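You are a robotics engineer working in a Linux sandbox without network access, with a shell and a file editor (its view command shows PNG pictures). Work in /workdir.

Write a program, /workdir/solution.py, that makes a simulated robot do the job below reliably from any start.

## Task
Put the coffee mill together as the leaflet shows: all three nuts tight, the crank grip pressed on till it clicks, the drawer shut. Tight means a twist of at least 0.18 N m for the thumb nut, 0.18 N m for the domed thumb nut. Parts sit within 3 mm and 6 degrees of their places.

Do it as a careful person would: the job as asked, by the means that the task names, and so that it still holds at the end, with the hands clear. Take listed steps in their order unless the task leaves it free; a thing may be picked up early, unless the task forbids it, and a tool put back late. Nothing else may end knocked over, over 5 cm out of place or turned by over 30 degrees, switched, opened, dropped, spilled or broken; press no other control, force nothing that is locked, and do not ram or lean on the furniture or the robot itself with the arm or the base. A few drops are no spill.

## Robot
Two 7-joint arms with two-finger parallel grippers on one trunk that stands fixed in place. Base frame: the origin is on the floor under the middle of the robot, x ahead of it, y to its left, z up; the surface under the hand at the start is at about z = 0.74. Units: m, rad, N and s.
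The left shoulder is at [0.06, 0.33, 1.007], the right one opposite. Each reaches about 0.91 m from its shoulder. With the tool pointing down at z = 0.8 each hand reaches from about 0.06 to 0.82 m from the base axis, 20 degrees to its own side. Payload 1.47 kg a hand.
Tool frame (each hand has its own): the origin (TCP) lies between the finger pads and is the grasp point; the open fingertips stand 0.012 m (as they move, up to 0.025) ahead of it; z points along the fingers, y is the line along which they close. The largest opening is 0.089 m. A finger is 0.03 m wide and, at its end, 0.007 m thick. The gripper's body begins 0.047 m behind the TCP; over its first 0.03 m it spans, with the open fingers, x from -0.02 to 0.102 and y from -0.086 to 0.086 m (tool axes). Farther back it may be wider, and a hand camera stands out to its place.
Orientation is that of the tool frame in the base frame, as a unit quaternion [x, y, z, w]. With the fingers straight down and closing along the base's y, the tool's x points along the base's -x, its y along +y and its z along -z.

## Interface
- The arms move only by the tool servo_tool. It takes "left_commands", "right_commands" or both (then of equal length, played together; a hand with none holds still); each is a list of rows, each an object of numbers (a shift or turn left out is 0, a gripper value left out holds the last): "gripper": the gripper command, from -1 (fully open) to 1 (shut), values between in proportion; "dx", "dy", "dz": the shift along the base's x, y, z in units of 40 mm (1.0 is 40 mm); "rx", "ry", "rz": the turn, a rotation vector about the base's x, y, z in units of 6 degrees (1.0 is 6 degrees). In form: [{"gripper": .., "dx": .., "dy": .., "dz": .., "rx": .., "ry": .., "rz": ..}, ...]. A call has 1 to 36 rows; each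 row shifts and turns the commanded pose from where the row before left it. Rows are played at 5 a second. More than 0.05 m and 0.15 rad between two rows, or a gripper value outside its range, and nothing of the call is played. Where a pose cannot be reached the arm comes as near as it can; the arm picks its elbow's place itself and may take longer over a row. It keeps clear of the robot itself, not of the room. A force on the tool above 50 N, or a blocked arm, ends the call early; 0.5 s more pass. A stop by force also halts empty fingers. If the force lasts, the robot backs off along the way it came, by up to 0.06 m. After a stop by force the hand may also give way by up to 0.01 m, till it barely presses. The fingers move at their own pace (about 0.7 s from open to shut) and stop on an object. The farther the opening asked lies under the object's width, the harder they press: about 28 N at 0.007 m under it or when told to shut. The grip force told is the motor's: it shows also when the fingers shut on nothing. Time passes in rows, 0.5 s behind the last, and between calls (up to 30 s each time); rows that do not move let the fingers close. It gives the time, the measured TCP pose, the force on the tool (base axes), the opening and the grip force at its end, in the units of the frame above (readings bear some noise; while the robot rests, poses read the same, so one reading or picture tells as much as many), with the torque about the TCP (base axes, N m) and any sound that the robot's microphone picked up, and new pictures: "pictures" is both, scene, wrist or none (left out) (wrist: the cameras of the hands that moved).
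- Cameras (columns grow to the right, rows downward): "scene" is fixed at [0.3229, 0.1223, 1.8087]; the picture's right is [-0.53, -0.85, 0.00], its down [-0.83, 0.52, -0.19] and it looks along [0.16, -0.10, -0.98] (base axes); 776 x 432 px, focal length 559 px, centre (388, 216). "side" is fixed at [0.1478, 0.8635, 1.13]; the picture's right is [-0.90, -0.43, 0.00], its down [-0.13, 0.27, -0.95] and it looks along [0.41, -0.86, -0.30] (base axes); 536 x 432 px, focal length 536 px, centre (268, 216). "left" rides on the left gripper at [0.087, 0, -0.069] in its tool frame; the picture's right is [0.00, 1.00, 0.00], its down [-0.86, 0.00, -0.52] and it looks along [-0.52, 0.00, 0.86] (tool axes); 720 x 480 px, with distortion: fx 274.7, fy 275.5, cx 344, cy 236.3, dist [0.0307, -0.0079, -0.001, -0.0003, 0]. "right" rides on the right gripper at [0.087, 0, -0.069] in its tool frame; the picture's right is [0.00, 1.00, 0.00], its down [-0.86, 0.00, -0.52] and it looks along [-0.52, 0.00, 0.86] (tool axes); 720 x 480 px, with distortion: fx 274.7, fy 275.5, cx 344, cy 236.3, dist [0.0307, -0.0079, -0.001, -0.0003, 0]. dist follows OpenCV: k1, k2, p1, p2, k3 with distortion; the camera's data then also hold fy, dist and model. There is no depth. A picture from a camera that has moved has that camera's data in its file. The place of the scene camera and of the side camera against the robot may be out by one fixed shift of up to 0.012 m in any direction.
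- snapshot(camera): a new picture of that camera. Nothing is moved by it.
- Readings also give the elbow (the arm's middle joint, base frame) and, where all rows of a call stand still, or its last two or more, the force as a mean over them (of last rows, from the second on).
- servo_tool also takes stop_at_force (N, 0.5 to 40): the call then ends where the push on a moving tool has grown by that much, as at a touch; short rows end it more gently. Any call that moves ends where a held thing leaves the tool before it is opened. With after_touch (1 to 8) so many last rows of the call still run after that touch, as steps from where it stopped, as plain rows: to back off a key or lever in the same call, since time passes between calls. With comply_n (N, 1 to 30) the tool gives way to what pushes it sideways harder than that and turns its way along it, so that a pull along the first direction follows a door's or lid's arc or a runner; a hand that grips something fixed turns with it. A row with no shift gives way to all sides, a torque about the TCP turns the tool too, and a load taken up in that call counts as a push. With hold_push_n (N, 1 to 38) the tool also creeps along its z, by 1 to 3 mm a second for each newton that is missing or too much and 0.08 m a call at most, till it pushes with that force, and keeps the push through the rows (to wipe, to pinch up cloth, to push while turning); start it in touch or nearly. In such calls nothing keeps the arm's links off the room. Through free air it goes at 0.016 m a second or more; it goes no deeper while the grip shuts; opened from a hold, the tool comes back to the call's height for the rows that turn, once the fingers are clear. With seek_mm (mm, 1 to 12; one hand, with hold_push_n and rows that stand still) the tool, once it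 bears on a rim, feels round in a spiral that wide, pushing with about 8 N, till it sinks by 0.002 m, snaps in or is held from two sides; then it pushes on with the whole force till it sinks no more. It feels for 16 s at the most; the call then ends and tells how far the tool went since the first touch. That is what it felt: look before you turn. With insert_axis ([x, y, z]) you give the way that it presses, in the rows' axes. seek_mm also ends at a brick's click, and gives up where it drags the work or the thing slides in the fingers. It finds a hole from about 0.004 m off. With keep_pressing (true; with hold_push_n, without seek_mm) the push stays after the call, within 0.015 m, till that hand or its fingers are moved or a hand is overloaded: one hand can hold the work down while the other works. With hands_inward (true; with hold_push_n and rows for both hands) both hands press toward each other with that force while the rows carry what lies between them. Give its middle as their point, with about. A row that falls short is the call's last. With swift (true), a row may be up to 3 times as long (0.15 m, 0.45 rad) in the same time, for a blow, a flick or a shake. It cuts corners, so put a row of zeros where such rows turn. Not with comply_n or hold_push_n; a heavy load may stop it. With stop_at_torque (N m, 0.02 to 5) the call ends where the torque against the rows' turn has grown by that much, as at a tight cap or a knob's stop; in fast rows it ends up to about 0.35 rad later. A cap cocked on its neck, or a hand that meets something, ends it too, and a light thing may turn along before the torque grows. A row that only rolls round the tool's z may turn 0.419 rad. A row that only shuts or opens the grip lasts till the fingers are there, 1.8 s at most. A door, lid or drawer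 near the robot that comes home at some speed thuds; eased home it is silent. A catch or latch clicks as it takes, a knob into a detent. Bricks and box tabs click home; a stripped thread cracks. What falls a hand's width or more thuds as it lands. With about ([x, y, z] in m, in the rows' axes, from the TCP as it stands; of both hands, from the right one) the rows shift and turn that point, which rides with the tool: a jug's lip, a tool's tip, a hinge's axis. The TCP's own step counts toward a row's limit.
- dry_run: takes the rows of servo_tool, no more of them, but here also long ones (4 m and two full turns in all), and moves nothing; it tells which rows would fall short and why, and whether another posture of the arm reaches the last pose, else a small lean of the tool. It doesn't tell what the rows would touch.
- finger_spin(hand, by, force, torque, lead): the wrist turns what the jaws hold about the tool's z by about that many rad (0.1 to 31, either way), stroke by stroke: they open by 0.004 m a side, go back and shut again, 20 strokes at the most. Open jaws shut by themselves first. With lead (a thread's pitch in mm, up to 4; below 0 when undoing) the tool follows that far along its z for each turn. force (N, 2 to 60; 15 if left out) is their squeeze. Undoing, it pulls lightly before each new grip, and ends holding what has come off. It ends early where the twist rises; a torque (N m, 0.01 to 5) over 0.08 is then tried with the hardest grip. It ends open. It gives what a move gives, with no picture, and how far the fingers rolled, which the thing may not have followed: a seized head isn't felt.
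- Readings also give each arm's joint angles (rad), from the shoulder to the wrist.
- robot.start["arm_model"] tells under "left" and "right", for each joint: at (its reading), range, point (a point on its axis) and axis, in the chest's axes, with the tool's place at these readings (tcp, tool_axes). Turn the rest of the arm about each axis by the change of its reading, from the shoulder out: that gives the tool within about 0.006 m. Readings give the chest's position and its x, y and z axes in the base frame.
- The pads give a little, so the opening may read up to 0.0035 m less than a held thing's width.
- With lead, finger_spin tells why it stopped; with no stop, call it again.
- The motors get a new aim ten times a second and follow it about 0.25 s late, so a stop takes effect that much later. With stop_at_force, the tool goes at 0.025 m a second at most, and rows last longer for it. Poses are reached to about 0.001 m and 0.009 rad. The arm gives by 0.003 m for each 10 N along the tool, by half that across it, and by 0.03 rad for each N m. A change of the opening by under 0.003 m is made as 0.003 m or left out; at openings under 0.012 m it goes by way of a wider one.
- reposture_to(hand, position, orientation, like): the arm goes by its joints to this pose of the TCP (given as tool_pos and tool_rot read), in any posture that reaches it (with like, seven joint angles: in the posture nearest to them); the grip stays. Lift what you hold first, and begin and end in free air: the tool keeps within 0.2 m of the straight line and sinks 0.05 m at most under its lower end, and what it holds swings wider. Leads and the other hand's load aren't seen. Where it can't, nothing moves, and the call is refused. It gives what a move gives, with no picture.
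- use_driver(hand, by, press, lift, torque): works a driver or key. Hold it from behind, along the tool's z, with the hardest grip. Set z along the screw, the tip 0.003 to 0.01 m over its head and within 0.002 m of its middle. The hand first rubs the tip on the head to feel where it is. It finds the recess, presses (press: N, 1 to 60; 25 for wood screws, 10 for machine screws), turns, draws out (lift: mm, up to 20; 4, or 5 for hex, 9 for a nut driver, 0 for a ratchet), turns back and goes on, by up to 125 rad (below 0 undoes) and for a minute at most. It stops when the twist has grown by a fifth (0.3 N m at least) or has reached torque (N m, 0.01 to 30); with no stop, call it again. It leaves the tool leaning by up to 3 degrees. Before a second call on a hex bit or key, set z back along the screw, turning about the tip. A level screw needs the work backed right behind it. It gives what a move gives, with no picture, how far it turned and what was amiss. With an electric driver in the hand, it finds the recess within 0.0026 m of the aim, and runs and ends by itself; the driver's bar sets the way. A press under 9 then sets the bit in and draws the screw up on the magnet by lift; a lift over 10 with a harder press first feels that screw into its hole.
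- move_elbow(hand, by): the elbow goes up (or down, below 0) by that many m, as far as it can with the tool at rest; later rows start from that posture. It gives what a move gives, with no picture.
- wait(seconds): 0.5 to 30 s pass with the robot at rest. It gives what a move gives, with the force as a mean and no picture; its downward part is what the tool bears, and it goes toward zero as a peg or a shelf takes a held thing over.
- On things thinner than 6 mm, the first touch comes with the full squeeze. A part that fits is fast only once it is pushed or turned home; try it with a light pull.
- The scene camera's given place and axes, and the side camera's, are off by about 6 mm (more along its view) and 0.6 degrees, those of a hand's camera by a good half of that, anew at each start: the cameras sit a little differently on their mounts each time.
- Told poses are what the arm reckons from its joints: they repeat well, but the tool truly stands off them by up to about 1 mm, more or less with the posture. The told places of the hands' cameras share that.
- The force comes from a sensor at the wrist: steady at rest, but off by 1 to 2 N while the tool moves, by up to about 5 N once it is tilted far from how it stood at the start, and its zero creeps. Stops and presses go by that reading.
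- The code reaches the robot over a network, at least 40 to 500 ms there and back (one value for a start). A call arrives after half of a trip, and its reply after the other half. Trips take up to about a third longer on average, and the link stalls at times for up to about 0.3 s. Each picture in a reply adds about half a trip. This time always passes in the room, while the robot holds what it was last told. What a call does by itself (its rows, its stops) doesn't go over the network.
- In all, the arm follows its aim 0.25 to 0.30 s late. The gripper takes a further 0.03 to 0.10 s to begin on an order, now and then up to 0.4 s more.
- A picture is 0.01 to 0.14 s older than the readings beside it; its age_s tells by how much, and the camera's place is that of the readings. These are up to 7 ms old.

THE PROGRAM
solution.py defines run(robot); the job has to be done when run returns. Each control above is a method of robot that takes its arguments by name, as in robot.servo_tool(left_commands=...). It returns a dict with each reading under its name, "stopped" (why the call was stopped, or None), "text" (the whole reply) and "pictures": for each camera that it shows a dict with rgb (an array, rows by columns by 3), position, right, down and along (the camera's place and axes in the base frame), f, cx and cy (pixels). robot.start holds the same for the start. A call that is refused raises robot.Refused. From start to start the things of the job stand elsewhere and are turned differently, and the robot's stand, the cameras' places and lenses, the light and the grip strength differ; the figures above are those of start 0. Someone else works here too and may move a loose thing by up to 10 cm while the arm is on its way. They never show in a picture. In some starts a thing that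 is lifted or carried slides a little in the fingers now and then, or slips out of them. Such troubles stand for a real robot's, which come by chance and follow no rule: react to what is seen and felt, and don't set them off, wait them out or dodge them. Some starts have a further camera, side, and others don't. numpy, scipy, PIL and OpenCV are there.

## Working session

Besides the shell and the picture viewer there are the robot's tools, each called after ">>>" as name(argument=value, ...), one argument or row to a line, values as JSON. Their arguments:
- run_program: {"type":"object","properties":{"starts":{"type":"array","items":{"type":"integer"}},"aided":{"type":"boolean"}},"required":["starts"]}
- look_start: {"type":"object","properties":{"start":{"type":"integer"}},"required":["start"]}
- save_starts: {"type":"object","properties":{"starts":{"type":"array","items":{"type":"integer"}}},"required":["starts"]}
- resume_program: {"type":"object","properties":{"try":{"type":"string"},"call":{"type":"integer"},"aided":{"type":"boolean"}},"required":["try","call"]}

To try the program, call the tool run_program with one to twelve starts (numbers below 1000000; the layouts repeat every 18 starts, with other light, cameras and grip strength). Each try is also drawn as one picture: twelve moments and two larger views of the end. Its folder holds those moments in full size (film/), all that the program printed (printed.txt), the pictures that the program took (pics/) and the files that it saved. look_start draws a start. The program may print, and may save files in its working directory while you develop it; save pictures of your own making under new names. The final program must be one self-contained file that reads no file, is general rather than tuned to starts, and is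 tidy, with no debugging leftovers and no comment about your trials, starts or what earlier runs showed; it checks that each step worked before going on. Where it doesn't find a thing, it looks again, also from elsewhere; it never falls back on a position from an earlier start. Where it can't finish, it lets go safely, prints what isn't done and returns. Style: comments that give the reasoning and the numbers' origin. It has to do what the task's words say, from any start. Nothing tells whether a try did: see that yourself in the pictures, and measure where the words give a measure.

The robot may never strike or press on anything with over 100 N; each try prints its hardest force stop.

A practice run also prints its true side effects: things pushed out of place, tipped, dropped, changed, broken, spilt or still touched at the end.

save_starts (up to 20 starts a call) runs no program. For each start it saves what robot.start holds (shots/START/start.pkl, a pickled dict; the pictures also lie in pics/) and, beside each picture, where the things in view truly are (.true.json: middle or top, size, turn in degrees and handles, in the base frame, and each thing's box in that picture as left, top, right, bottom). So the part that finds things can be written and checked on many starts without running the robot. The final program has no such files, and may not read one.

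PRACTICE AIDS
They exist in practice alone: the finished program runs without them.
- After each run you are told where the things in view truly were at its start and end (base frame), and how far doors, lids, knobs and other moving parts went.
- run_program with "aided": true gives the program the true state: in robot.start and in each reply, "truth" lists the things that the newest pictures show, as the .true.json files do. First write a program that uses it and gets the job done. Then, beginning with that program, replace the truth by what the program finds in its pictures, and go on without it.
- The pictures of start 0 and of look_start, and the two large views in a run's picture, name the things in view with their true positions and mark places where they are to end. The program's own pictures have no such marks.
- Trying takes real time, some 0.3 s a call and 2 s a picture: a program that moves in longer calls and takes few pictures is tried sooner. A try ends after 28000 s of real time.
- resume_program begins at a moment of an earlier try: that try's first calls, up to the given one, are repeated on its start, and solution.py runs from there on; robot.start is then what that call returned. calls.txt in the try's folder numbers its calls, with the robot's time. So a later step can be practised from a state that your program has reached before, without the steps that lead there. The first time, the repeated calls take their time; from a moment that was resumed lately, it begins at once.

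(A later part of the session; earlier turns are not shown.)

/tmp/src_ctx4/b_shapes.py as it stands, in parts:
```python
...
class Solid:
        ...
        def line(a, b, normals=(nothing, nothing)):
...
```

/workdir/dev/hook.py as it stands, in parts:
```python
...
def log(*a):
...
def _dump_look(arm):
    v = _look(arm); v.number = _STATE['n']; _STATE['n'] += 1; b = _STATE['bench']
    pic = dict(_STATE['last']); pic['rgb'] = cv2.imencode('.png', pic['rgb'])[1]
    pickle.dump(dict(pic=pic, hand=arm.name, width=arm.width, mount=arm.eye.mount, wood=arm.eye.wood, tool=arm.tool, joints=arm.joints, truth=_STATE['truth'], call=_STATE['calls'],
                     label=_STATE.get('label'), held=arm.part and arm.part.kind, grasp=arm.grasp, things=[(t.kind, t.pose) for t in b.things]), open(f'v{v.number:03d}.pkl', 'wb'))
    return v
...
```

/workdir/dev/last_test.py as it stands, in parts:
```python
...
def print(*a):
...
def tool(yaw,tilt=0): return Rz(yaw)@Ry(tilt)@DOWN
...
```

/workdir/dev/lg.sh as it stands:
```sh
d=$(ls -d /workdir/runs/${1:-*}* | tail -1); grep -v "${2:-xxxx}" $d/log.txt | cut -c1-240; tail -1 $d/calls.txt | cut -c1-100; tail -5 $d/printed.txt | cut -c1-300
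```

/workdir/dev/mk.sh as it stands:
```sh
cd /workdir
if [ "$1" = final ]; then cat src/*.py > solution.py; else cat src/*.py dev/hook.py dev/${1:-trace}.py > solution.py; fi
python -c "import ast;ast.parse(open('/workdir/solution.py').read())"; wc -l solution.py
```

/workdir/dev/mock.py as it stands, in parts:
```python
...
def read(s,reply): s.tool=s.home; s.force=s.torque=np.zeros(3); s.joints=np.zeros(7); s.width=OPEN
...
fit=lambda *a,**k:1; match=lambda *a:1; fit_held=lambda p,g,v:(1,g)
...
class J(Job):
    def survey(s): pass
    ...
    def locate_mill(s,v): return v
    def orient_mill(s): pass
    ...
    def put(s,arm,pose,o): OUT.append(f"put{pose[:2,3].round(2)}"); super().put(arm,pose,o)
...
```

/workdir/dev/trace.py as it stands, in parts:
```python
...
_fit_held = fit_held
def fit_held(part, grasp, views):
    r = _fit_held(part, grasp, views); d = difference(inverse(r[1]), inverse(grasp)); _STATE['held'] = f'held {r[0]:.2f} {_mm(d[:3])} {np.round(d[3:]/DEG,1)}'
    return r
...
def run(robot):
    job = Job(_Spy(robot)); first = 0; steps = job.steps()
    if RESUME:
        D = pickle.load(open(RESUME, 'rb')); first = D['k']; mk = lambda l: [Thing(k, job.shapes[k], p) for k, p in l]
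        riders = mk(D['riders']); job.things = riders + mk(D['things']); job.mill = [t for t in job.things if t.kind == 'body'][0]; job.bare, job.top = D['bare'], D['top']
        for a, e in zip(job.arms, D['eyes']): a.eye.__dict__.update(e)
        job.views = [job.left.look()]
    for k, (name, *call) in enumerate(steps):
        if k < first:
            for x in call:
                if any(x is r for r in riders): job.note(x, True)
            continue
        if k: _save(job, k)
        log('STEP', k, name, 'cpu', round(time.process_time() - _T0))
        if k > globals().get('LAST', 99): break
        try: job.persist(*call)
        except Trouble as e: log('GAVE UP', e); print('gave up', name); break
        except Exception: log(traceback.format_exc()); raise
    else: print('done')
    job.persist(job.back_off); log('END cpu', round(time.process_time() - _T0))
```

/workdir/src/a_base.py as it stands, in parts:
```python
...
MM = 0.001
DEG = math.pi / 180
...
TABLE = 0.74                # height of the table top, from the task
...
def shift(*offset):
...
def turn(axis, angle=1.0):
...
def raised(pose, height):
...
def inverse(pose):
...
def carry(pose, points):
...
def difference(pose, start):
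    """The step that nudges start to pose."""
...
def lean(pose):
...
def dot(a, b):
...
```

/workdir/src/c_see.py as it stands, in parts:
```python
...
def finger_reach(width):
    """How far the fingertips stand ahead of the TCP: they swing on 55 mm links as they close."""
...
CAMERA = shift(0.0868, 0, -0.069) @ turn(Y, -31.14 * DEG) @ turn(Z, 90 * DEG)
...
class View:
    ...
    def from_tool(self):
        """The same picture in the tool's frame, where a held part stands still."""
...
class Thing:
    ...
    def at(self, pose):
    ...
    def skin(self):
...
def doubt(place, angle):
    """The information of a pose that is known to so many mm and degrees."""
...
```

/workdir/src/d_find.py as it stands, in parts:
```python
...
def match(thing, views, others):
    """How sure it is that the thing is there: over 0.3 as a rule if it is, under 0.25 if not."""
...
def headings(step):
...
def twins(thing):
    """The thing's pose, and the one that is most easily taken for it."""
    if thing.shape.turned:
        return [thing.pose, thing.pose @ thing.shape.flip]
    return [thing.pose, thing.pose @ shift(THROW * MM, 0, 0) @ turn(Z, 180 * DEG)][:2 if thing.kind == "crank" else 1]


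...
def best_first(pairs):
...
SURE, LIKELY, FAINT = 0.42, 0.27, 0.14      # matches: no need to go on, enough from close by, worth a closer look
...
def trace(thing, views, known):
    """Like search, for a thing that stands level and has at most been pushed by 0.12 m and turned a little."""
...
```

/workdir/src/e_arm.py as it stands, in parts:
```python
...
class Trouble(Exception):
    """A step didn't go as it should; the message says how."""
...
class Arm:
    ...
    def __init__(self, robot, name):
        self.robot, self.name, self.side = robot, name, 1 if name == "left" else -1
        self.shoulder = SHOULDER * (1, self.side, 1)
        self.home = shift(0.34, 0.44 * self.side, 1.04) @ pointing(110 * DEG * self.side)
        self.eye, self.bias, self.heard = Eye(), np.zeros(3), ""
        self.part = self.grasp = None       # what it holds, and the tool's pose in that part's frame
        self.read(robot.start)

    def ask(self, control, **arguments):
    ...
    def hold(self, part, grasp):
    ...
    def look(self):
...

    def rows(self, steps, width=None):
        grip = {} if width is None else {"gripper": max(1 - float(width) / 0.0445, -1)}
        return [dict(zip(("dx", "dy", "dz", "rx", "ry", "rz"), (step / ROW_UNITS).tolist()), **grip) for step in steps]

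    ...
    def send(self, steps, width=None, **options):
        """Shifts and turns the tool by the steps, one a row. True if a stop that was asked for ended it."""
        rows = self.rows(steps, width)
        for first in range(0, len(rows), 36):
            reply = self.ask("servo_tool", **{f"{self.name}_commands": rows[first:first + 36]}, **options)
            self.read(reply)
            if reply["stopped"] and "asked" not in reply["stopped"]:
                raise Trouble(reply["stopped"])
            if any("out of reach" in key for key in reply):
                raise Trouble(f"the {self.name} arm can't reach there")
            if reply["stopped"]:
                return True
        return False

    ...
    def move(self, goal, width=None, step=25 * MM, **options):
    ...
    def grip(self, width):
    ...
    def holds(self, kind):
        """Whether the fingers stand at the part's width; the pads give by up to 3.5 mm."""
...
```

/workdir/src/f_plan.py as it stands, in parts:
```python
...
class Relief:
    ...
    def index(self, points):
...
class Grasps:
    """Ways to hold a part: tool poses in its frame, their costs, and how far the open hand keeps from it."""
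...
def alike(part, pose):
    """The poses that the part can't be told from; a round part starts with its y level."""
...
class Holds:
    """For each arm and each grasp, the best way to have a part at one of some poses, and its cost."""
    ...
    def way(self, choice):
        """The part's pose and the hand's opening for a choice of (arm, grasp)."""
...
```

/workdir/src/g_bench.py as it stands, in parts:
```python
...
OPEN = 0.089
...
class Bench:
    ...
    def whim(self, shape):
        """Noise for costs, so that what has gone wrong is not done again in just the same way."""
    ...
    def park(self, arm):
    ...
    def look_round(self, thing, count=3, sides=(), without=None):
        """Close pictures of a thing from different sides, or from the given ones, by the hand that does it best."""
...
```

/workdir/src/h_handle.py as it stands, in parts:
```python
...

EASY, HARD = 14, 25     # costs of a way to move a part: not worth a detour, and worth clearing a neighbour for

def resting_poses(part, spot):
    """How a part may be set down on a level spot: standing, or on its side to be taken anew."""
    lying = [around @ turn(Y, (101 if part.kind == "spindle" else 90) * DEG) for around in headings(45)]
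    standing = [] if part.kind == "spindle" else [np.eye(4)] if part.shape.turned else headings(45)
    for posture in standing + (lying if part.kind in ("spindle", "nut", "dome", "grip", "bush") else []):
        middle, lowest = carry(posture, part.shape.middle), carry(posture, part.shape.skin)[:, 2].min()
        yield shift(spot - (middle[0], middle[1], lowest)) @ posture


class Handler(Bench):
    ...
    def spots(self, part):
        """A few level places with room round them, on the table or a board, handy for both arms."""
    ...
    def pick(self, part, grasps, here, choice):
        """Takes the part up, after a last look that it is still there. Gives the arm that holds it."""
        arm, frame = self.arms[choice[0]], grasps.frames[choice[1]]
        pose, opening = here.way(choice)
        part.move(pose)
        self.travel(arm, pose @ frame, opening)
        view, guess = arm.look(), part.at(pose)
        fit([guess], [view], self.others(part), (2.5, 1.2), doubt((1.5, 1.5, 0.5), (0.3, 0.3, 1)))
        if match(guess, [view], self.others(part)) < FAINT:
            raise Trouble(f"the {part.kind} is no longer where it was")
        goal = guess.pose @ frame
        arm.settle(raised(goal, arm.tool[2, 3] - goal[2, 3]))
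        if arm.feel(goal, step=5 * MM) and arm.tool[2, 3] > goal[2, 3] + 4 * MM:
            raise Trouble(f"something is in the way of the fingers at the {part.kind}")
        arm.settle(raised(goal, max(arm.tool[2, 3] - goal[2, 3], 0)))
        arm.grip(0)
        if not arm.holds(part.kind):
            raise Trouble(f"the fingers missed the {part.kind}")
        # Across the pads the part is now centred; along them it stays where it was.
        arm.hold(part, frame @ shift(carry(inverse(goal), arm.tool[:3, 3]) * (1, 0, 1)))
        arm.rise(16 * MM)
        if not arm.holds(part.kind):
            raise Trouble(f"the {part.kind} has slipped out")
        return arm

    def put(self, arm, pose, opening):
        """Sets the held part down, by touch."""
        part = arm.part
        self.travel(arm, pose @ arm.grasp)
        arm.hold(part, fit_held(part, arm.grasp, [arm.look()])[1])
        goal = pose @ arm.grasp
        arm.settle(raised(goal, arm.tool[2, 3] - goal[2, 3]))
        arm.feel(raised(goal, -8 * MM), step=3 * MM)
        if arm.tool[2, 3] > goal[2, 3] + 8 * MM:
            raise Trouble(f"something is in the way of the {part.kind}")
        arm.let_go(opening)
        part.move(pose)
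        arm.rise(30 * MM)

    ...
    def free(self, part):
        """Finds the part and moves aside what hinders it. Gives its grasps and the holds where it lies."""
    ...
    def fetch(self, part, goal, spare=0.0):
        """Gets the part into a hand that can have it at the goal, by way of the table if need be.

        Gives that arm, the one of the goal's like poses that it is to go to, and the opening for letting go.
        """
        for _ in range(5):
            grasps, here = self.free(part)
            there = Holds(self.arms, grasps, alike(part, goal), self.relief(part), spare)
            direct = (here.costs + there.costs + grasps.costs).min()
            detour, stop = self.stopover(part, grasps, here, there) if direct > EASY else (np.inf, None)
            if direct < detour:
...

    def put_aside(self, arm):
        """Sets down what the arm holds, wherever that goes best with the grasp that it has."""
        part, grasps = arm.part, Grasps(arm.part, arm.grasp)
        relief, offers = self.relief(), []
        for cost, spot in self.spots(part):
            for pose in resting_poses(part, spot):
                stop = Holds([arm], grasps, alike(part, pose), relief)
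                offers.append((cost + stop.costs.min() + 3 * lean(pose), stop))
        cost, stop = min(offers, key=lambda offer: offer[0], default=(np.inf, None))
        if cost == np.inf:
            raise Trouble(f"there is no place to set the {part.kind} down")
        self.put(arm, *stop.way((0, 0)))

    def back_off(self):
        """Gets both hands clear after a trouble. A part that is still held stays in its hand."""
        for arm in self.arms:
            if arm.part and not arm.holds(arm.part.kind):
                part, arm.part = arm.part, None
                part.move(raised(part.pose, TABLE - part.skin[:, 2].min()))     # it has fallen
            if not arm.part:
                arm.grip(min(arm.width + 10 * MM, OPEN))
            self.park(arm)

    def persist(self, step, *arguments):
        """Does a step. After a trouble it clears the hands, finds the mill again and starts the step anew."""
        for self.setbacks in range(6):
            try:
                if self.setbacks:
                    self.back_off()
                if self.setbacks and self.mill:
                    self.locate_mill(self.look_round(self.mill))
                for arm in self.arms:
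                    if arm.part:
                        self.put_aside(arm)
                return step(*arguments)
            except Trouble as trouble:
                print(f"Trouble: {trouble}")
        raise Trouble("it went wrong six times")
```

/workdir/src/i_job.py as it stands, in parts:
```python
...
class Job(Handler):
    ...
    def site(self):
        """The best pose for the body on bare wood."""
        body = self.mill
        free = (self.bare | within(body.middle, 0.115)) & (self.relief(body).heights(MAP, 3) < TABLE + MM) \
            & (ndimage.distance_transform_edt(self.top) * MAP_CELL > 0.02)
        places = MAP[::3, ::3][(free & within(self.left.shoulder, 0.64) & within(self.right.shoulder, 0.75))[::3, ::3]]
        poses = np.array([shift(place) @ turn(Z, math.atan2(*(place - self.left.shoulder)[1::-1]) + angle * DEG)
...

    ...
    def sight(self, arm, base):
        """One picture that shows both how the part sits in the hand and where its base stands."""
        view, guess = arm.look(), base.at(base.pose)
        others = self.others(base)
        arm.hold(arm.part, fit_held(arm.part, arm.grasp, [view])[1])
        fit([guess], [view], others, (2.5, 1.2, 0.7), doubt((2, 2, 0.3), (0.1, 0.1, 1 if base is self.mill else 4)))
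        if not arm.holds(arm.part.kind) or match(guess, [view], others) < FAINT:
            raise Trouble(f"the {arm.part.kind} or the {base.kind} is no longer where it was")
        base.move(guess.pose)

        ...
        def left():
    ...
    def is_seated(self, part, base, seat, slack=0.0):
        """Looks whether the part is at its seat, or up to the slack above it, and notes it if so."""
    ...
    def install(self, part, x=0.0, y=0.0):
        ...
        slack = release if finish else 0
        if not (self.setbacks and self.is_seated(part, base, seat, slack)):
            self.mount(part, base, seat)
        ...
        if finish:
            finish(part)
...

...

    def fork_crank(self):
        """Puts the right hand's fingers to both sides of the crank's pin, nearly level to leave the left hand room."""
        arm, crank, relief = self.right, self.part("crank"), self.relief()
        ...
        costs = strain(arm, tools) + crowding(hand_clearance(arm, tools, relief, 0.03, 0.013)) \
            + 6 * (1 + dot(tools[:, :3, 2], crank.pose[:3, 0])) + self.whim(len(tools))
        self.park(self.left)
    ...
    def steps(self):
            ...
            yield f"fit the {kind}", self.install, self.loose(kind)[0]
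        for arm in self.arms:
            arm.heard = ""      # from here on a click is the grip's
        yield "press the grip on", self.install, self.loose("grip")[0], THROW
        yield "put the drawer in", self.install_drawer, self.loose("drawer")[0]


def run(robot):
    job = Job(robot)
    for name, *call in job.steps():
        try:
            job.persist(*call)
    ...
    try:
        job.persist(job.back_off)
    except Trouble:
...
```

```bash
cd /workdir; cp -r src /tmp/src_ctx5; python - <<'EOF'
import re
def sub(f, a, b, n=1):
    s=open(f).read(); assert s.count(a)>=1, (f,a); assert n==0 or s.count(a)==n, (f,a,s.count(a)); open(f,'w').write(s.replace(a,b))
# 1 seek endings
sub('src/e_arm.py','''            if reply["stopped"] and "asked" not in reply["stopped"]:''','''            if reply["stopped"] and "asked" not in reply["stopped"] and "seek_mm" not in options:''')
# 2 twins
sub('src/d_find.py','''    if thing.shape.turned:
        return [thing.pose, thing.pose @ thing.shape.flip]''','''    if thing.kind in ("spindle", "nut", "dome", "grip"):
        return [thing.pose, thing.pose @ thing.shape.flip]''')
# 4 in-hand fit
s=open('src/d_find.py').read()
s=s[:s.index('def fit_held')]+'''def fit_held(part, taken, last, view):
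    """How a held part sits in the fingers, from a picture of their own camera: its match, and the grasp.

    One picture tells little about distance, so the grasp as it was taken counts most, then the
    one seen last, then those into which the part may have slid since.
    """
    views, pads = [view.from_tool()], (finger_reach(view.width) - 6 * MM) * Z
    down = -view.told[2, :3] @ inverse(CAMERA)[:3, :3]
    # The pads centre the part and square it up; it can only slide between them, and swing about their line.
    lever = np.eye(6)
    lever[:3, 3:] = np.cross(pads - inverse(last)[:3, 3], np.eye(3))
    prior = lever.T @ doubt((1, 0.7, 1), (1, 2.5, 2.5)) @ lever
    starts = [(1, inverse(taken))] + [
        (0.85, shift(pads + slide * MM * down * (1, 0, 1)) @ turn(Y, swing_by * DEG) @ shift(-pads) @ inverse(last))
        for slide, swing_by in [(0, 0), (3, 0), (7, 0), (-4, 0), (0, 8), (0, -8), (0, 18), (0, -18)]]
    guesses = [(weight, part.at(start)) for weight, start in starts]
    best = best_first((weight * max(fit([guess], views, (), (2.5, 1.2, 0.7), prior), 1), guess)
                      for weight, guess in guesses)[0][1]
    return match(best, views, ()), inverse(best.pose)
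'''
open('src/d_find.py','w').write(s)
sub('src/e_arm.py','''        self.part = self.grasp = None       # what it holds, and the tool's pose in that part's frame
''','''        self.part = self.grasp = None       # what it holds, and the tool's pose in that part's frame
        self.taken = self.source = None     # that grasp as it was at first, and where the part lay
''')
sub('src/e_arm.py','''    def rows(self, steps''','''    def check_hold(self):
        """Looks how the part sits in the fingers by now, and gives that picture."""
        view = self.look()
        if not self.holds(self.part.kind):
            raise Trouble(f"the {self.part.kind} has slipped out")
        self.hold(self.part, fit_held(self.part, self.taken, self.grasp, view)[1])
        return view

    def rows(self, steps''')
sub('src/h_handle.py','''        arm.hold(part, frame @ shift(carry(inverse(goal), arm.tool[:3, 3]) * (1, 0, 1)))
''','''        arm.taken, arm.source = frame @ shift(carry(inverse(goal), arm.tool[:3, 3]) * (1, 0, 1)), guess.pose
        arm.hold(part, arm.taken)
''')
sub('src/h_handle.py','''        arm.hold(part, fit_held(part, arm.grasp, [arm.look()])[1])
''','''        arm.check_hold()
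''')
sub('src/i_job.py','''        view, guess = arm.look(), base.at(base.pose)
        others = self.others(base)
        arm.hold(arm.part, fit_held(arm.part, arm.grasp, [view])[1])
''','''        view, guess, others = arm.check_hold(), base.at(base.pose), self.others(base)
''')
sub('src/i_job.py','''        if not arm.holds(arm.part.kind) or match(guess, [view], others) < FAINT:
            raise Trouble(f"the {arm.part.kind} or the {base.kind} is no longer where it was")''','''        if match(guess, [view], others) < FAINT:
            raise Trouble(f"the {base.kind} is no longer where it was")''')
# 3 put aside
sub('src/h_handle.py','''    standing = [] if part.kind == "spindle" else [np.eye(4)] if part.shape.turned else headings(45)''','''    standing = [np.eye(4)] if part.shape.turned else headings(45)''')
sub('src/h_handle.py','EASY, HARD = 14, 25','EASY, HARD = 10, 25')
sub('src/h_handle.py','''        for _ in range(5):
            grasps, here = self.free(part)
''','''        for arm in self.arms:
            if arm.part is part and self.setbacks % 2:      # every other try keeps the hold that it has
                arm.check_hold()
                there = Holds([arm], Grasps(part, arm.grasp), alike(part, goal), self.relief(), spare)
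                if there.costs.min() < HARD:
                    return arm, *there.way((0, 0))
        self.empty_hands()
        for _ in range(5):
            grasps, here = self.free(part)
''')
s=open('src/h_handle.py').read()
s=s[:s.index('    def put_aside')]+'''    def put_aside(self, arm):
        """Sets down what the arm holds, where it came from or on a free spot, as goes best with its grasp."""
        arm.check_hold()
        part, grasps, relief = arm.part, Grasps(arm.part, arm.grasp), self.relief()
        places = [(EASY, arm.source)] + [(cost, pose) for cost, spot in self.spots(part)
                                         for pose in resting_poses(part, spot)]
        stops = [Holds([arm], grasps, alike(part, pose), relief) for _, pose in places]
        costs = self.whim(len(stops)) + [cost + stop.costs.min() + 3 * lean(pose)
                                         for (cost, pose), stop in zip(places, stops)]
        if costs.min() == np.inf:
            raise Trouble(f"there is no place to set the {part.kind} down")
        self.put(arm, *stops[costs.argmin()].way((0, 0)))

    def empty_hands(self):
        for arm in self.arms:
            if arm.part:
                self.put_aside(arm)

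    def back_off(self):
        """Gets both hands clear. A part that is still held stays in its hand."""
        for arm in self.arms:
            if arm.part and not arm.holds(arm.part.kind):
                part, arm.part = arm.part, None
                part.move(raised(part.pose, TABLE - part.skin[:, 2].min()))     # it has fallen
            if not arm.part:
                arm.grip(min(arm.width + 10 * MM, OPEN))
            self.park(arm)

    def persist(self, step, *arguments):
        """Does a step. After a trouble it backs off, finds the mill again and starts the step anew."""
        for attempt in range(6):
            self.setbacks = attempt
            try:
                if attempt:
                    self.back_off()
                if attempt and self.mill and self.mill.riders:
                    self.locate_mill(self.look_round(self.mill))
                return step(*arguments)
            except Trouble as trouble:
                print(f"Trouble: {trouble}")
        raise Trouble("it went wrong six times")

    def finish(self):
        self.back_off()
        self.empty_hands()
        self.back_off()
'''
open('src/h_handle.py','w').write(s)
sub('src/h_handle.py','if attempt and self.mill and self.mill.riders:','if attempt and self.mill and self.mill not in (self.left.part, self.right.part):')
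sub('src/i_job.py','''        body = self.mill
        self.orient_mill()
        for _ in range(3):
''','''        self.empty_hands()
        if self.setbacks:       # something may have come to lie on the site
            self.survey()
        body = self.mill
        self.orient_mill()
        for _ in range(3):
''')
sub('src/i_job.py','''        if not (self.setbacks and self.is_seated(part, base, seat, slack)):''','''        if not self.setbacks or self.left.part or self.right.part or not self.is_seated(part, base, seat, slack):''')
sub('src/i_job.py','job.persist(job.back_off)','job.persist(job.finish)')
# 5 fork with stroke
sub('src/i_job.py','''    def fork_crank(self):
        """Puts the right hand's fingers to both sides of the crank's pin, nearly level to leave the left hand room."""''','''    def fork_crank(self):
        """Puts the right hand's fingers to both sides of the crank's pin, nearly level to leave the left hand room."""''')
sub('src/i_job.py','''            + 6 * (1 + dot(tools[:, :3, 2], crank.pose[:3, 0])) + self.whim(len(tools))''','''            + 6 * (1 + dot(tools[:, :3, 2], crank.pose[:3, 0])) - 15 * tools[:, 2, 2] + self.whim(len(tools))''')
sub('dev/trace.py','''def fit_held(part, grasp, views):
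    r = _fit_held(part, grasp, views); d = difference(inverse(r[1]), inverse(grasp))''','''def fit_held(part, taken, last, view):
    r = _fit_held(part, taken, last, view); d = difference(inverse(r[1]), inverse(taken))''')
sub('dev/trace.py',"    job.persist(job.back_off); log('END cpu'","    try: job.persist(job.finish)\n    except Trouble as e: log('not clear', e)\n    log('END cpu'")
sub('dev/hook.py',"grasp=arm.grasp,","grasp=arm.grasp, taken=arm.taken,")
EOF
cat dev/mock.py
```

```text
exec(open('/workdir/dev/v.py').read())
np.set_printoptions(precision=3,suppress=True,linewidth=200)
P=pickle.load(open('/workdir/dev/poses.pkl','rb'))
make_shapes=lambda: S
class R:
    Refused=Exception; start={}
def read(s,reply): s.tool=s.home; s.force=s.torque=np.zeros(3); s.joints=np.zeros(7); s.width=OPEN
Arm.read=read
def send(s,steps,width=None,**o):
    for st in steps: s.tool=nudged(s.tool,st)
    if s.part: s.hold(s.part,s.grasp)
    return False
Arm.send=send; Arm.reaches=lambda s,p:True; Arm.holds=lambda s,k:True; Arm.look=lambda s:None
fit=lambda *a,**k:1; match=lambda *a:1; fit_held=lambda p,g,v:(1,g)
OUT=[]
def desc(arm,t): return f"{arm.name[0]} t{np.degrees(norm(swing(t))):.0f} s{Posture(arm.shoulder,t).spin/DEG:.0f}"
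class J(Job):
    def survey(s): pass
    def locate(s,t): pass
    def locate_mill(s,v): return v
    def orient_mill(s): pass
    def choose(s,part,g,here,there):
        c=super().choose(part,g,here,there); arm=s.arms[c[0]]
        OUT.append(f"{part.kind}[{desc(arm,here.way(c)[0]@g.frames[c[1]])}>{desc(arm,there.way(c)[0]@g.frames[c[1]])[2:]} {here.costs[c]:.0f}+{there.costs[c]:.0f}+{g.costs[c[1]]:.0f}]"); return c
    def put(s,arm,pose,o): OUT.append(f"put{pose[:2,3].round(2)}"); super().put(arm,pose,o)
    def screw(s,nut,h=None):
        st,k=s.swing_round(nut,h); OUT.append(f"stroke{k/DEG:.0f}"+(' fork '+desc(s.right,s.right.tool) if h else ''))
    def press_grip(s,g): pass
for st in [k for k in sorted(P) if len(sys.argv)<3 or str(k) in sys.argv[2:]][int(sys.argv[1])::2]:
    j=J(R); j.things=[Thing(k,S[k],p) for k,p in P[st]]; j.mill=[t for t in j.things if t.kind=='body'][0]
    j.top=(MAP[...,0]>0.31)&(np.abs(MAP[...,1])<0.62); j.bare=j.top&(j.relief().heights(MAP,3)<TABLE+MM)&~within(np.array([0.63,-0.46]),0.09)
    OUT.clear(); t0=time.time()
    for name,f,*a in j.steps():
        try: f(*a)
        except Trouble as e: OUT.append(f'!!! {name}: {e}'); break
    print(st,round(time.time()-t0),'s',' '.join(OUT),flush=True)
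```

```bash
cd /workdir; sed -i 's/fit_held=lambda p,g,v:(1,g)/fit_held=lambda p,t,g,v:(1,g)/' dev/mock.py; sh dev/mk.sh
```

```text
2007 solution.py
```

>>> run_program(
  starts=[3,0,1,10],
  aided=true,
)

```text
start 3: the program ran to its end; ended at 2539 s after 1323 calls; force stops 0; side effects: none; picture: runs/028_start3/film.png
truly, at the start (base frame, m): coffee mill body middle [0.604, 0.097, 0.791], turned 167.0 degrees; burr spindle middle [0.464, -0.033, 0.808], turned -80.0 degrees; ring burr middle [0.577, -0.044, 0.76], turned 65.0 degrees; red hopper middle [0.541, -0.295, 0.772], turned -96.0 degrees; white bush middle [0.5, 0.443, 0.754], turned 64.0 degrees; thrust washer middle [0.575, -0.168, 0.752], turned -96.0 degrees; crank middle [0.454, -0.279, 0.764], turned -96.0 degrees; grounds drawer middle [0.625, 0.41, 0.772], turned -70.0 degrees; thumb nut middle [0.507, 0.385, 0.756], turned -12.0 degrees; thumb nut middle [0.575, 0.282, 0.756], turned -13.0 degrees; domed thumb nut middle [0.508, -0.16, 0.759], turned -100.0 degrees; crank grip middle [0.446, -0.192, 0.765], turned -10.0 degrees; grey drying board middle [0.522, -0.203, 0.748], turned -96.0 degrees
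truly, at the end (base frame, m): coffee mill body middle [0.487, 0.117, 0.791], turned -175.0 degrees; burr spindle middle [0.488, 0.116, 0.864], turned -28.0 degrees; ring burr middle [0.488, 0.117, 0.824], turned -163.0 degrees; red hopper middle [0.488, 0.117, 0.85], turned -175.0 degrees; white bush middle [0.5, 0.443, 0.754], turned 64.0 degrees; thrust washer middle [0.575, -0.168, 0.752], turned -96.0 degrees; crank middle [0.454, -0.279, 0.764], turned -96.0 degrees; grounds drawer middle [0.625, 0.41, 0.772], turned -70.0 degrees; thumb nut middle [0.44, 0.06, 0.839], turned -139.0 degrees; thumb nut middle [0.535, 0.173, 0.839], turned -17.0 degrees; domed thumb nut middle [0.508, -0.16, 0.759], turned -100.0 degrees; crank grip middle [0.446, -0.192, 0.765], turned -10.0 degrees; grey drying board middle [0.566, 0.366, 0.744], turned -79.0 degrees; grey drying board middle [0.522, -0.203, 0.748], turned -96.0 degrees
Trouble: there is no place to set the bush down
Trouble: the bush can't be found
Trouble: the bush can't be found
Trouble: the bush can't be found
Trouble: the bush can't be found
Trouble: the bush can't be found
gave up fit the bush

start 0: the program ran to its end; ended at 1892 s after 1169 calls; force stops 0; side effects: none; picture: runs/028_start0/film.png
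truly, at the start (base frame, m): coffee mill body middle [0.597, 0.098, 0.791], turned 82.0 degrees; burr spindle middle [0.447, -0.031, 0.808], turned -178.0 degrees; ring burr middle [0.642, -0.049, 0.758], turned 78.0 degrees; red hopper middle [0.568, -0.275, 0.772], turned -90.0 degrees; white bush middle [0.61, 0.423, 0.754], turned 25.0 degrees; thrust washer middle [0.425, -0.2, 0.744], turned -95.0 degrees; crank middle [0.468, -0.23, 0.765], turned 92.0 degrees; grounds drawer middle [0.49, 0.403, 0.772], turned 159.0 degrees; thumb nut middle [0.636, 0.311, 0.756], turned -63.0 degrees; thumb nut middle [0.591, 0.246, 0.756], turned -65.0 degrees; domed thumb nut middle [0.446, -0.125, 0.759], turned 116.0 degrees; crank grip middle [0.509, -0.112, 0.765], turned 163.0 degrees; grey drying board middle [0.54, -0.185, 0.748], turned -90.0 degrees; grey drying board middle [0.57, 0.34, 0.744], turned -90.0 degrees
truly, at the end (base frame, m): coffee mill body middle [0.48, 0.106, 0.791], turned -179.0 degrees; burr spindle middle [0.479, 0.106, 0.864], turned -127.0 degrees; ring burr middle [0.48, 0.106, 0.824], turned 46.0 degrees; red hopper middle [0.479, 0.106, 0.85], turned -179.0 degrees; white bush middle [0.479, 0.106, 0.88], turned -33.0 degrees; thrust washer middle [0.479, 0.106, 0.89], turned -58.0 degrees; crank middle [0.436, 0.105, 0.903], turned -179.0 degrees; grounds drawer middle [0.668, 0.126, 0.764], turned 90.0 degrees; thumb nut middle [0.429, 0.053, 0.839], turned 130.0 degrees; thumb nut middle [0.531, 0.159, 0.839], turned -53.0 degrees; domed thumb nut middle [0.477, 0.107, 0.923], turned 115.0 degrees; crank grip middle [0.393, 0.104, 0.914], turned 110.0 degrees; grey drying board middle [0.57, 0.34, 0.744], turned -90.0 degrees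; grey drying board middle [0.54, -0.185, 0.748], turned -90.0 degrees
Trouble: there is no place to set the washer down
Trouble: the body is no longer where it was
Trouble: the body is no longer where it was
Trouble: the body is no longer where it was
Trouble: the body is no longer where it was
Trouble: the body is no longer where it was
Trouble: the body is no longer where it was
gave up put the drawer in

start 1: the program ran to its end; ended at 2265 s after 1340 calls; force stops 0; side effects: none; picture: runs/028_start1/film.png
truly, at the start (base frame, m): coffee mill body middle [0.638, 0.201, 0.791], turned -88.0 degrees; burr spindle middle [0.515, 0.064, 0.808], turned 31.0 degrees; ring burr middle [0.621, 0.024, 0.76], turned 170.0 degrees; red hopper middle [0.618, -0.175, 0.772], turned -90.0 degrees; white bush middle [0.529, 0.438, 0.75], turned 108.0 degrees; thrust washer middle [0.65, -0.056, 0.752], turned 96.0 degrees; crank middle [0.483, -0.156, 0.753], turned 88.0 degrees; grounds drawer middle [0.692, 0.53, 0.772], turned -46.0 degrees; thumb nut middle [0.568, 0.543, 0.756], turned 102.0 degrees; thumb nut middle [0.66, 0.32, 0.748], turned -27.0 degrees; domed thumb nut middle [0.473, 0.001, 0.751], turned 63.0 degrees; crank grip middle [0.709, -0.069, 0.757], turned -76.0 degrees; grey drying board middle [0.59, -0.085, 0.748], turned -90.0 degrees; grey drying board middle [0.629, 0.468, 0.744], turned -84.0 degrees
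truly, at the end (base frame, m): coffee mill body middle [0.492, 0.197, 0.791], turned -166.0 degrees; burr spindle middle [0.492, 0.197, 0.864], turned 73.0 degrees; ring burr middle [0.493, 0.197, 0.824], turned -118.0 degrees; red hopper middle [0.493, 0.197, 0.85], turned -167.0 degrees; white bush middle [0.493, 0.197, 0.88], turned 40.0 degrees; thrust washer middle [0.493, 0.197, 0.89], turned 100.0 degrees; crank middle [0.451, 0.187, 0.903], turned -166.0 degrees; grounds drawer middle [0.693, 0.529, 0.772], turned -45.0 degrees; thumb nut middle [0.531, 0.26, 0.839], turned 151.0 degrees; thumb nut middle [0.454, 0.135, 0.839], turned -122.0 degrees; domed thumb nut middle [0.492, 0.197, 0.923], turned 62.0 degrees; crank grip middle [0.41, 0.177, 0.915], turned -12.0 degrees; grey drying board middle [0.629, 0.468, 0.744], turned -84.0 degrees
Trouble: the ring doesn't go on
Trouble: the ring doesn't go on
Trouble: the body is no longer where it was
Trouble: the body is no longer where it was
Trouble: the body is no longer where it was
Trouble: the body is no longer where it was
Trouble: the body is no longer where it was
Trouble: the body is no longer where it was
gave up put the drawer in

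start 10: the program ran to its end; ended at 954 s after 424 calls; force stops 0; side effects: none; picture: runs/028_start10/film.png
truly, at the start (base frame, m): coffee mill body middle [0.553, 0.067, 0.791], turned -103.0 degrees; burr spindle middle [0.435, -0.115, 0.809], turned -90.0 degrees; ring burr middle [0.604, -0.074, 0.756], turned 28.0 degrees; red hopper middle [0.518, -0.325, 0.772], turned -90.0 degrees; white bush middle [0.516, 0.278, 0.754], turned -176.0 degrees; thrust washer middle [0.609, -0.205, 0.744], turned -86.0 degrees; crank middle [0.396, -0.254, 0.759], turned -58.0 degrees; grounds drawer middle [0.477, 0.379, 0.772], turned 87.0 degrees; thumb nut middle [0.46, 0.172, 0.752], turned 174.0 degrees; thumb nut middle [0.433, 0.249, 0.756], turned -11.0 degrees; domed thumb nut middle [0.539, -0.189, 0.759], turned -66.0 degrees; crank grip middle [0.398, -0.162, 0.765], turned -80.0 degrees; grey drying board middle [0.52, 0.29, 0.744], turned -90.0 degrees; grey drying board middle [0.49, -0.235, 0.748], turned -90.0 degrees; coffee mill leaflet middle [0.795, -0.006, 0.873], turned -87.0 degrees
truly, at the end (base frame, m): 
Trouble: stopped in row 1 (left hand): the held thing left the tool; the commanded pose is now the measured one
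Trouble: stopped in row 5 (left hand): the held thing left the tool; the commanded pose is now the measured one
Trouble: there is no place to set the nut down
Trouble: there is no place to set the nut down
Trouble: there is no place to set the nut down
Trouble: there is no place to set the nut down
Trouble: there is no place to set the nut down
gave up screw a thumb nut on
```

```bash
cd /workdir; sh dev/lg.sh 028_start0 "\.  False\|\. stop_at_torque False" | sed 's/lean 0\/0//g' | cut -c1-200 | head -150
```

```text
[0 0s] STEP 0 find the parts cpu 6
[28 62s] survey body [596. 100. 791.] | hopper [ 568. -273.  772.] | leaflet [846. 122. 875.] | big board [ 540. -184.  748.] | small board [570. 341. 741.] | drawer [490. 404. 769.] | ring [641. -47.
[28 62s] STEP 1 stand the body ready cpu 103
[34 112s]   mill [596.8  98.9] err [-0.3  0.8 -0.1]  yaw 0.1
[35 112s]   plan body l t0 s-73 > l t0 s33 0+0+1
[48 128s]   picked w 46.9 F [ 0.1  0.  -8. ]
[55 137s]     . stop_at_force True [ -0.6   0.1 -19.7] z 839.5 F [ 0.6 -0.1 -7.3] Tz -0.02 w 46.9
[57 140s]   put [481. 106. 740.] lean 0 held 0.41 [ 0.6 -0.1  0.7] [-0.3  0.1  0.9]
[62 152s]   mill [481.2 105.7] err [-0.8  0.7 -0.2]  yaw -0.1
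[62 152s] STEP 2 fit the spindle cpu 106
[68 169s]   close spindle 0.46 err [-0.5  0.5 -1.5] 
[69 169s]   plan spindle l t0 s-6 > l t0 s7 0+0+0
[82 192s]   picked w 9.1 F [ 0.1  0.2 -1.2]
[85 196s]   sight held 0.29 [-2.1 -0.2  2.3] [-0.2 -0.8 -0.1] err [-1.   1.5 -3.1] lean 1/0 | base err [-0.4  0.6 -0.2]  yaw 0.1 rel [-0.7  0.8 -2.9]
[91 201s]   sight held 0.28 [-2.6 -0.3  3.9] [-0.4  0.1 -0. ] err [-2.2  2.6 -4.5] lean 1/1 | base err [-0.3  1.  -0.2]  yaw 0.1 rel [-1.9  1.6 -4.3]
[94 206s]     . stop_at_force True [ -0.6   0.6 -14.8] z 895.7 F [-0.4  0.3 -1. ] Tz 0.01 w 9.1
[94 206s]   work_in True [-1.3  0.5  1.6] F [-0.4  0.3 -1. ]
[100 218s]   seated True spindle err [-1.4  0.6 -0.4]  | mill err [-1.4  0.6 -0.3]  yaw 0.1
[100 218s] STEP 3 fit the ring cpu 115
[106 230s]   close ring 0.63 err [-0.7  1.  -0.9] lean 17/17
[107 230s]   plan ring l t13 s30 > l t30 s-5 1+3+2
[116 247s]   picked w 49.7 F [ 0.1  0.2 -1.3]
[119 252s]   sight held 0.42 [ 0.2 -0.4 -0.1] [-0.  -0.4  0.3] err [-1.   1.4 -1.1] lean 1/1 | base err [-0.5  1.1 -0.3]  yaw 0.1 rel [-0.5  0.3 -0.9]
[123 259s]   sight held 0.34 [ 0.  -0.4 -0.2] [-0.1 -1.3  0.2] err [-1.   0.7 -0.9] lean 1/1 | base err [-0.3  1.2 -0.4]  yaw 0.1 rel [-0.7 -0.5 -0.5]
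[125 263s]     . stop_at_force True [  0.4   0.2 -10.4] z 859.2 F [-0.5  0.7 -1.8] Tz -0.02 w 49.7
[126 268s]    ! servo_tool {'stopped': 'stopped in row 3 (left hand): it sank and bears again, or is held from two sides; the commanded pose is now the measured one', 'the left tool went since the fir
[126 268s]     . seek_mm,hold_push_n,insert_axis True [-1.3 -0.3 -7. ] z 852.2 F [-1.1  0.7  0.1] Tz -0.02 w 49.7
[127 269s]   work_in True [-0.5 -0.2  0.3] F [-0.4  0.4 -1.6]
[133 282s]   seated True ring err [-1.5  0.  -0.3]  | mill err [-1.6  1.  -0.7]  yaw 0.1
[133 282s] STEP 4 fit the hopper cpu 120
[141 298s]   close hopper 0.50 err [-0.   1.8 -0.6]  yaw -179.8
[142 298s]   plan hopper r t0 s84 > r t0 s-45 0+1+0
[150 318s]   picked w 22.4 F [ 0.1  0.4 -3.1]
[153 325s]   sight held 0.48 [-0.7 -0.1 -1. ] [ 0.  -1.2  0.2] err [0.1 1.7 0.6] lean 1/1 yaw 0.7 | base err [-0.4  1.6 -0.4]  yaw 0.0 rel [0.6 0.1 1. ]
[159 331s]   sight held 0.51 [-0.7 -0.1 -1.2] [ 0.1 -1.3  0.3] err [0.3 1.2 1.9] lean 0/2 yaw 0.6 | base err [-0.   1.4 -0.3]  yaw 0.3 rel [ 0.3 -0.2  2.2]
[164 343s]     . stop_at_force True [  0.5   0.1 -67.5] z 884.3 F [-0.5  0.2 -1.4] Tz -0.02 w 22.4
[164 343s]   work_in True [0.3 0.3 1. ] F [-0.5  0.2 -1.4]
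[170 356s]   seated True hopper err [0.9 0.7 0.5]  yaw -0.0 | mill err [ 0.1  0.6 -0.1]  yaw -0.0
[170 356s] STEP 5 screw a thumb nut on cpu 129
[177 375s]   close nut 0.58 err [-0.7  1.  -0.5] 
[178 375s]   plan nut l t0 s34 > l t0 s-86 1+1+0
[185 386s]   picked w 24.8 F [ 0.4 -0.2 -0.5]
[188 394s]   sight held 0.43 [-0.6 -0.4  0.9] [0.1 1.2 0. ] err [ 0.2  1.8 -1.7] lean 1/1 | base err [-0.   1.1 -0.6]  yaw -0.0 rel [ 0.2  0.7 -1.1]
[191 397s]   sight held 0.44 [-0.6 -0.2  1. ] [ 0.2  1.1 -0. ] err [-0.4  1.7 -1.1] lean 0/1 | base err [ 0.3  1.9 -1.3]  yaw 0.1 rel [-0.7 -0.2  0.2]
[193 400s]     . stop_at_force True [  0.1   0.4 -10.2] z 868.6 F [0.1 0.  0.1] Tz 0.02 w 24.8
[194 407s]    ! servo_tool {'stopped': 'stopped in row 3 (left hand): it sank and bears again, or is held from two sides; the commanded pose is now the measured one', 'the left tool went since the fir
[194 407s]     . seek_mm,hold_push_n,insert_axis True [-1.1 -0.1 -3.3] z 865.3 F [ 0.5 -0.7  1.2] Tz 0.02 w 24.8
[195 408s]     . stop_at_force True [0. 0. 0.] z 865.3 F [ 0.8 -0.8  0.6] Tz 0.02 w 24.8
[195 408s]   work_in True [-1.7  0.1  0.2] F [ 0.8 -0.8  0.6]
[202 421s]   seated True nut err [-1.3  1.8 -1.7]  | mill err [-0.5  1.8 -1.4]  yaw -0.3
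[202 421s]   stroke 75
[385 628s]     . stop_at_torque True [-0.6 -0.4 -0.4] z 860.9 F [-0.7 -0.5  0.4] Tz -0.07 w 24.8
[391 634s]   screwed
[397 644s]   seated True nut err [-1.3  1.1 -1.8]  | mill err [-1.4  1.9 -1.7]  yaw 0.5
[397 644s] STEP 6 screw a thumb nut on cpu 134
[404 660s]   close nut 0.59 err [-0.7  1.  -0.7] 
[405 660s]   plan nut l t0 s9 > l t0 s44 1+1+0
[416 676s]   picked w 24.8 F [ 0.7 -0.1 -0.7]
[419 680s]   sight held 0.47 [-0.  -0.4  0.4] [-0.2  2.1  0. ] err [-1.3  0.6 -1.4] lean 2/0 | base err [-1.8  0.4 -1.6]  yaw 0.3 rel [0.5 0.2 0.3]
[423 684s]   sight held 0.47 [-1.  -0.4  2. ] [-0.5  2.   0.1] err [-2.3 -0.1 -3.2] lean 0/3 | base err [-2.2  0.4 -1.7]  yaw 0.4 rel [-0.1 -0.5 -1.5]
[427 691s]   work_in True [-0.4 -0.2 -3.3] F [-0.6 -1.4 -1.4]
[434 703s]   seated True nut err [-1.5  0.3 -0.5]  | mill err [-1.6  0.7 -1.9]  yaw 0.3
[434 703s]   stroke 75
[617 911s]     . stop_at_torque True [-0.6  0.7 -0.1] z 861.2 F [0.3 0.  0.2] Tz -0.07 w 24.5
[624 918s]   screwed
[630 930s]   seated True nut err [-1.3  0.6 -0.9]  | mill err [-1.5  0.2 -2.2]  yaw 0.2
[630 930s] STEP 7 fit the bush cpu 139
[638 945s]   close bush 0.51 err [-0.8  0.7 -0.9] 
[639 945s]   plan bush l t0 s20 > l t0 s4 1+1+1
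[649 961s]   picked w 17.8 F [ 0.6 -0.2  0.3]
[652 968s]   sight held 0.34 [-0.4 -0.4 -0.2] [-0.1  0.4  0. ] err [-0.3  1.1 -1.4]  | base err [-0.9  0.8 -2. ]  yaw -0.1 rel [0.6 0.3 0.7]
[655 970s]   sight held 0.31 [-0.4 -0.4 -0.2] [-0.1  0.2  0. ] err [-0.5  1.3 -1.1] lean 1/1 | base err [-1.4  1.  -1.9]  yaw 0.0 rel [0.9 0.3 0.8]
[657 977s]   work_in True [-0.2 -0.4 -0.4] F [ 0.3 -0.1  0.7]
[663 988s]   seated True bush err [-1.1  2.9 -0.1]  | mill err [-1.7  1.7 -2.2]  yaw 0.1
[663 988s] STEP 8 fit the washer cpu 144
[674 1010s]   close washer 0.57 err [-0.4  1.2 -0.2] 
[674 1010s] TROUBLE in fetch there is no place to set the washer down
[688 1045s]   seated False washer err [-0.4  1.2 -0.2]  | mill err [-1.4  0.6 -2.5]  yaw 0.2
[696 1061s]   close washer 0.58 err [-0.3  1.3 -0.1] 
[697 1061s]   plan washer r t0 s-17 > r t0 s-4 4+1+3
[710 1081s]   picked w 38.1 F [-0.1 -0.2 -0.5]
[713 1088s]   sight held 0.50 [ 0.1 -0.1 -0. ] [-0.7  0.7  0. ] err [-0.5  1.6  0.4] lean 1/0 | base err [-0.7  2.  -2. ]  yaw 0.3 rel [ 0.2 -0.4  2.5]
[719 1092s]   sight held 0.48 [ 0.1 -0.1 -0. ] [-0.6  0.7  0. ] err [-1.3  1.1  0.4] lean 0/1 | base err [-0.7  2.2 -1.6]  yaw 0.2 rel [-0.6 -1.   2. ]
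[720 1098s]   work_in True [-0.4 -0.1 -0.8] F [ 0.1 -0.4  0.1]
[726 1111s]   seated True washer err [-0.8  0.5  0.7]  | mill err [-1.2  1.6 -1.5]  yaw 0.2
[726 1111s] STEP 9 fit the crank cpu 156
[732 1126s]   close crank 0.53 err [-0.4  1.  -0.4] lean 8/8 yaw -0.2
[733 1126s]   plan crank r t8 s-96 > r t0 s-45 1+1+1
[741 1140s]   picked w 22.0 F [ 0.2 -0.4 -0.6]
[744 1147s]   sight held 0.56 [ 0.1 -0.  -0.7] [0.  0.1 0.2] err [-0.7  1.7 -0. ]  yaw -0.1 | base err [ 0.2  1.6 -1. ]  yaw 0.3 rel [-0.9  0.1  1. ]
[750 1152s]   sight held 0.52 [ 0.   0.  -0.7] [-0.1  0.1  0.3] err [-0.8  1.6  0.9]  yaw 0.4 | base err [ 0.2  1.7 -0.7]  yaw 0.2 rel [-0.9 -0.   1.5]
[751 1156s]     . stop_at_force True [  0.3   0.5 -20. ] z 943.2 F [-0.1 -0.3  0.7] Tz 0.01 w 22.0
[752 1158s]     . about,hold_push_n,insert_axis False [-0.1 -0.2  0. ] z 943.2 F [ 0.4 -0.5  3. ] Tz 0.01 w 22.0
[753 1159s]     . about,hold_push_n,insert_axis False [ 0.  -0.2  0. ] z 943.2 F [ 0.  -0.7  2.7] Tz 0.01 w 22.0
[754 1161s]     . about,hold_push_n,insert_axis False [-0.3  0.   0.2] z 943.4 F [ 0.1 -0.6  2.7] Tz 0.01 w 22.0
[755 1163s]     . about,hold_push_n,insert_axis False [0.  0.4 0. ] z 943.4 F [ 0.  -0.5  1.3] Tz 0.02 w 22.0
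[756 1164s]     . about,hold_push_n,insert_axis False [ 0.1 -0.3  0. ] z 943.4 F [ 0.1 -0.8  2.9] Tz 0.01 w 22.0
[757 1166s]     . about,hold_push_n,insert_axis False [-0.7  0.  -2.9] z 940.5 F [-0.5  0.  -0.2] Tz 0.02 w 22.0
[758 1167s]     . about,hold_push_n,insert_axis False [ 0.3  0.2 -5. ] z 935.5 F [-1.4  0.   0.1] Tz 0.0 w 22.0
[759 1170s]     . stop_at_force True [-0.2 -0.2 -9.8] z 925.7 F [-0.5 -0.1  0.9] Tz 0.02 w 22.0
[759 1170s]   work_in True [-0.5 -0.3 -0. ] F [-0.5 -0.1  0.9]
[766 1186s]   seated True crank err [0.2 2.4 1.2] lean 0/1 yaw -0.2 | mill err [-0.9  1.6 -0.7]  yaw 0.1
[766 1186s] STEP 10 fit the dome cpu 164
[772 1200s]   close dome 0.47 err [-0.3  1.5 -0.6] 
[774 1209s]   plan dome l t0 s29 > l t0 s-2 1+1+1
[786 1226s]   picked w 24.1 F [ 0.2  0.  -0.6]
[789 1231s]   sight held 0.36 [-1.5 -0.3  2.3] [-0.2 -1.3 -0. ] err [-2.1  2.2 -2.7] lean 1/0 | base err [-1.5  1.2 -1. ]  yaw 0.0 rel [-0.6  0.9 -1.7]
[795 1236s]   sight held 0.35 [-0.5 -0.4  1. ] [ 0.1 -0.7  0.1] err [-1.8  1.  -1.5] lean 1/1 | base err [-1.6  1.1 -1.2]  yaw -0.0 rel [-0.1 -0.1 -0.3]
[800 1242s]     . stop_at_force True [ -0.3   0.8 -14.9] z 947.7 F [-0.1  0.1  0.6] Tz -0.03 w 24.1
[800 1242s]   work_in True [-0.3  0.2 -1.2] F [-0.1  0.1  0.6]
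[806 1255s]   seated True dome err [ 1.7  0.9 -0.9] lean 0/1 | mill err [-0.9  0.9 -1.4]  yaw 0.2
[812 1269s]   fork r t75 s-37 [ 0.47  0.24  0.78  2.4  -2.03  1.16  2.54]
[812 1269s]   stroke 125
[931 1418s]     . stop_at_torque True [ 0.8  0.3 -0.2] z 942.8 F [0.1 0.5 0. ] Tz -0.13 w 24.1
[951 1436s]   screwed
[959 1456s]   seated True dome err [-0.4  1.9 -0.8]  | mill err [-1.7  1.9 -1.3]  yaw 0.4
[959 1456s] STEP 11 press the grip on cpu 172
[967 1473s]   close grip 0.51 err [-0.4  1.7 -0.4] 
[968 1473s]   plan grip r t0 s79 > r t0 s-1 0+1+0
[981 1494s]   picked w 29.7 F [0.7 0.  0.3]
[984 1499s]   sight held 0.28 [ 0.1 -0.  -0.5] [ 0.  -1.3 -0. ] err [-0.2  1.5  0.7] lean 1/0 | base err [0.3 0.9 0.8]  yaw -0.1 rel [-0.4  0.5 -0.1]
[988 1502s]   sight held 0.25 [ 0.2  0.  -0.8] [-0.1 -1.8 -0.1] err [0.1 2.  0.7] lean 1/1 | base err [1.1 1.  0.9]  yaw -1.0 rel [-0.9  1.  -0.2]
[990 1505s]     . stop_at_force True [-0.7  0.4 -9.8] z 945.8 F [-0.2 -0.1  1.9] Tz 0.01 w 29.7
[991 1510s]    ! servo_tool {'stopped': 'stopped in row 3 (right hand): it sank and bears again, or is held from two sides; the commanded pose is now the measured one', 'the right tool went since the 
[991 1510s]     . seek_mm,hold_push_n,insert_axis True [ -1.1   0.6 -12. ] z 933.8 F [ 0.  -0.1  1.5] Tz 0.01 w 29.7
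[992 1511s]     . stop_at_force True [-0.2  0.6  0.3] z 934.1 F [0.3 0.2 1.5] Tz 0.01 w 29.7
[992 1511s]   work_in True [-1.8  1.6 -0.1] F [0.3 0.2 1.5]
[998 1525s]   seated True grip err [ 1.  -0.6  0.9] lean 0/1 | mill err [-0.1  1.2 -1.3]  yaw 0.3
[1007 1540s]     . stop_at_force True [ 0.6  0.  -6.4] z 956.3 F [-0.2  0.4  0.6] Tz -0.03 w 0.0
[1008 1543s]    ! servo_tool {'heard': 'snap'}
[1008 1543s]     . hold_push_n False [-0.6 -0.6 -2. ] z 954.3 F [-3.4  0.3 11.9] Tz -0.02 w 0.0
[1013 1553s]   seated True grip err [-1.8  0.4 -0.6] lean 0/2 | mill err [-1.3  1.3 -1.6]  yaw 0.6
[1013 1553s] STEP 12 put the drawer in cpu 179
[1019 1569s]   close drawer 0.40 err [ 0.6  0.1 -2.1] lean 1/0 yaw 0.4
[1020 1569s]   plan drawer l t1 s60 > l t0 s107 1+2+0
[1030 1588s]   picked w 3.8 F [ 0.2  0.2 -1.1]
[1033 1592s] TROUBLE in sight the body is no longer where it was
[1049 1630s] TROUBLE in sight the body is no longer where it was
[1068 1672s]     . stop_at_force True [  0.9  -0.2 -17.3] z 787.2 F [ 0.3  0.1 -0.1] Tz -0.04 w 3.8
[1070 1674s]   put [667.  126.7 740. ] lean 0 held 0.33 [0.3 0.  1.1] [-0.7  0.9 -0.6]
[1077 1686s]   close drawer 0.44 err [-1.1 -0.  -1.4]  yaw 0.4
[1078 1686s]   plan drawer l t0 s107 > l t0 s110 1+3+0
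[1086 1707s]   picked w 3.8 F [ 0.3  0.4 -1.2]
[1089 1713s] TROUBLE in sight the body is no longer where it was
[1105 1752s] TROUBLE in sight the body is no longer where it was
[1121 1792s]     . stop_at_force True [  1.   -0.1 -20.3] z 782.4 F [0.4 0.2 0.4] Tz -0.04 w 3.8
[1123 1795s]   put [666.7 127.  740. ] lean 0 held 0.31 [ 0.5 -0.2  0.2] [0.2 1.  0.1]
[1130 1809s]   close drawer 0.40 err [-1.   0.7 -2.6] lean 1/0 yaw 0.1
[1131 1809s]   plan drawer l t1 s14 > l t0 s110 1+2+1
[1137 1826s]   picked w 3.8 F [ 0.5  0.4 -1.3]
```

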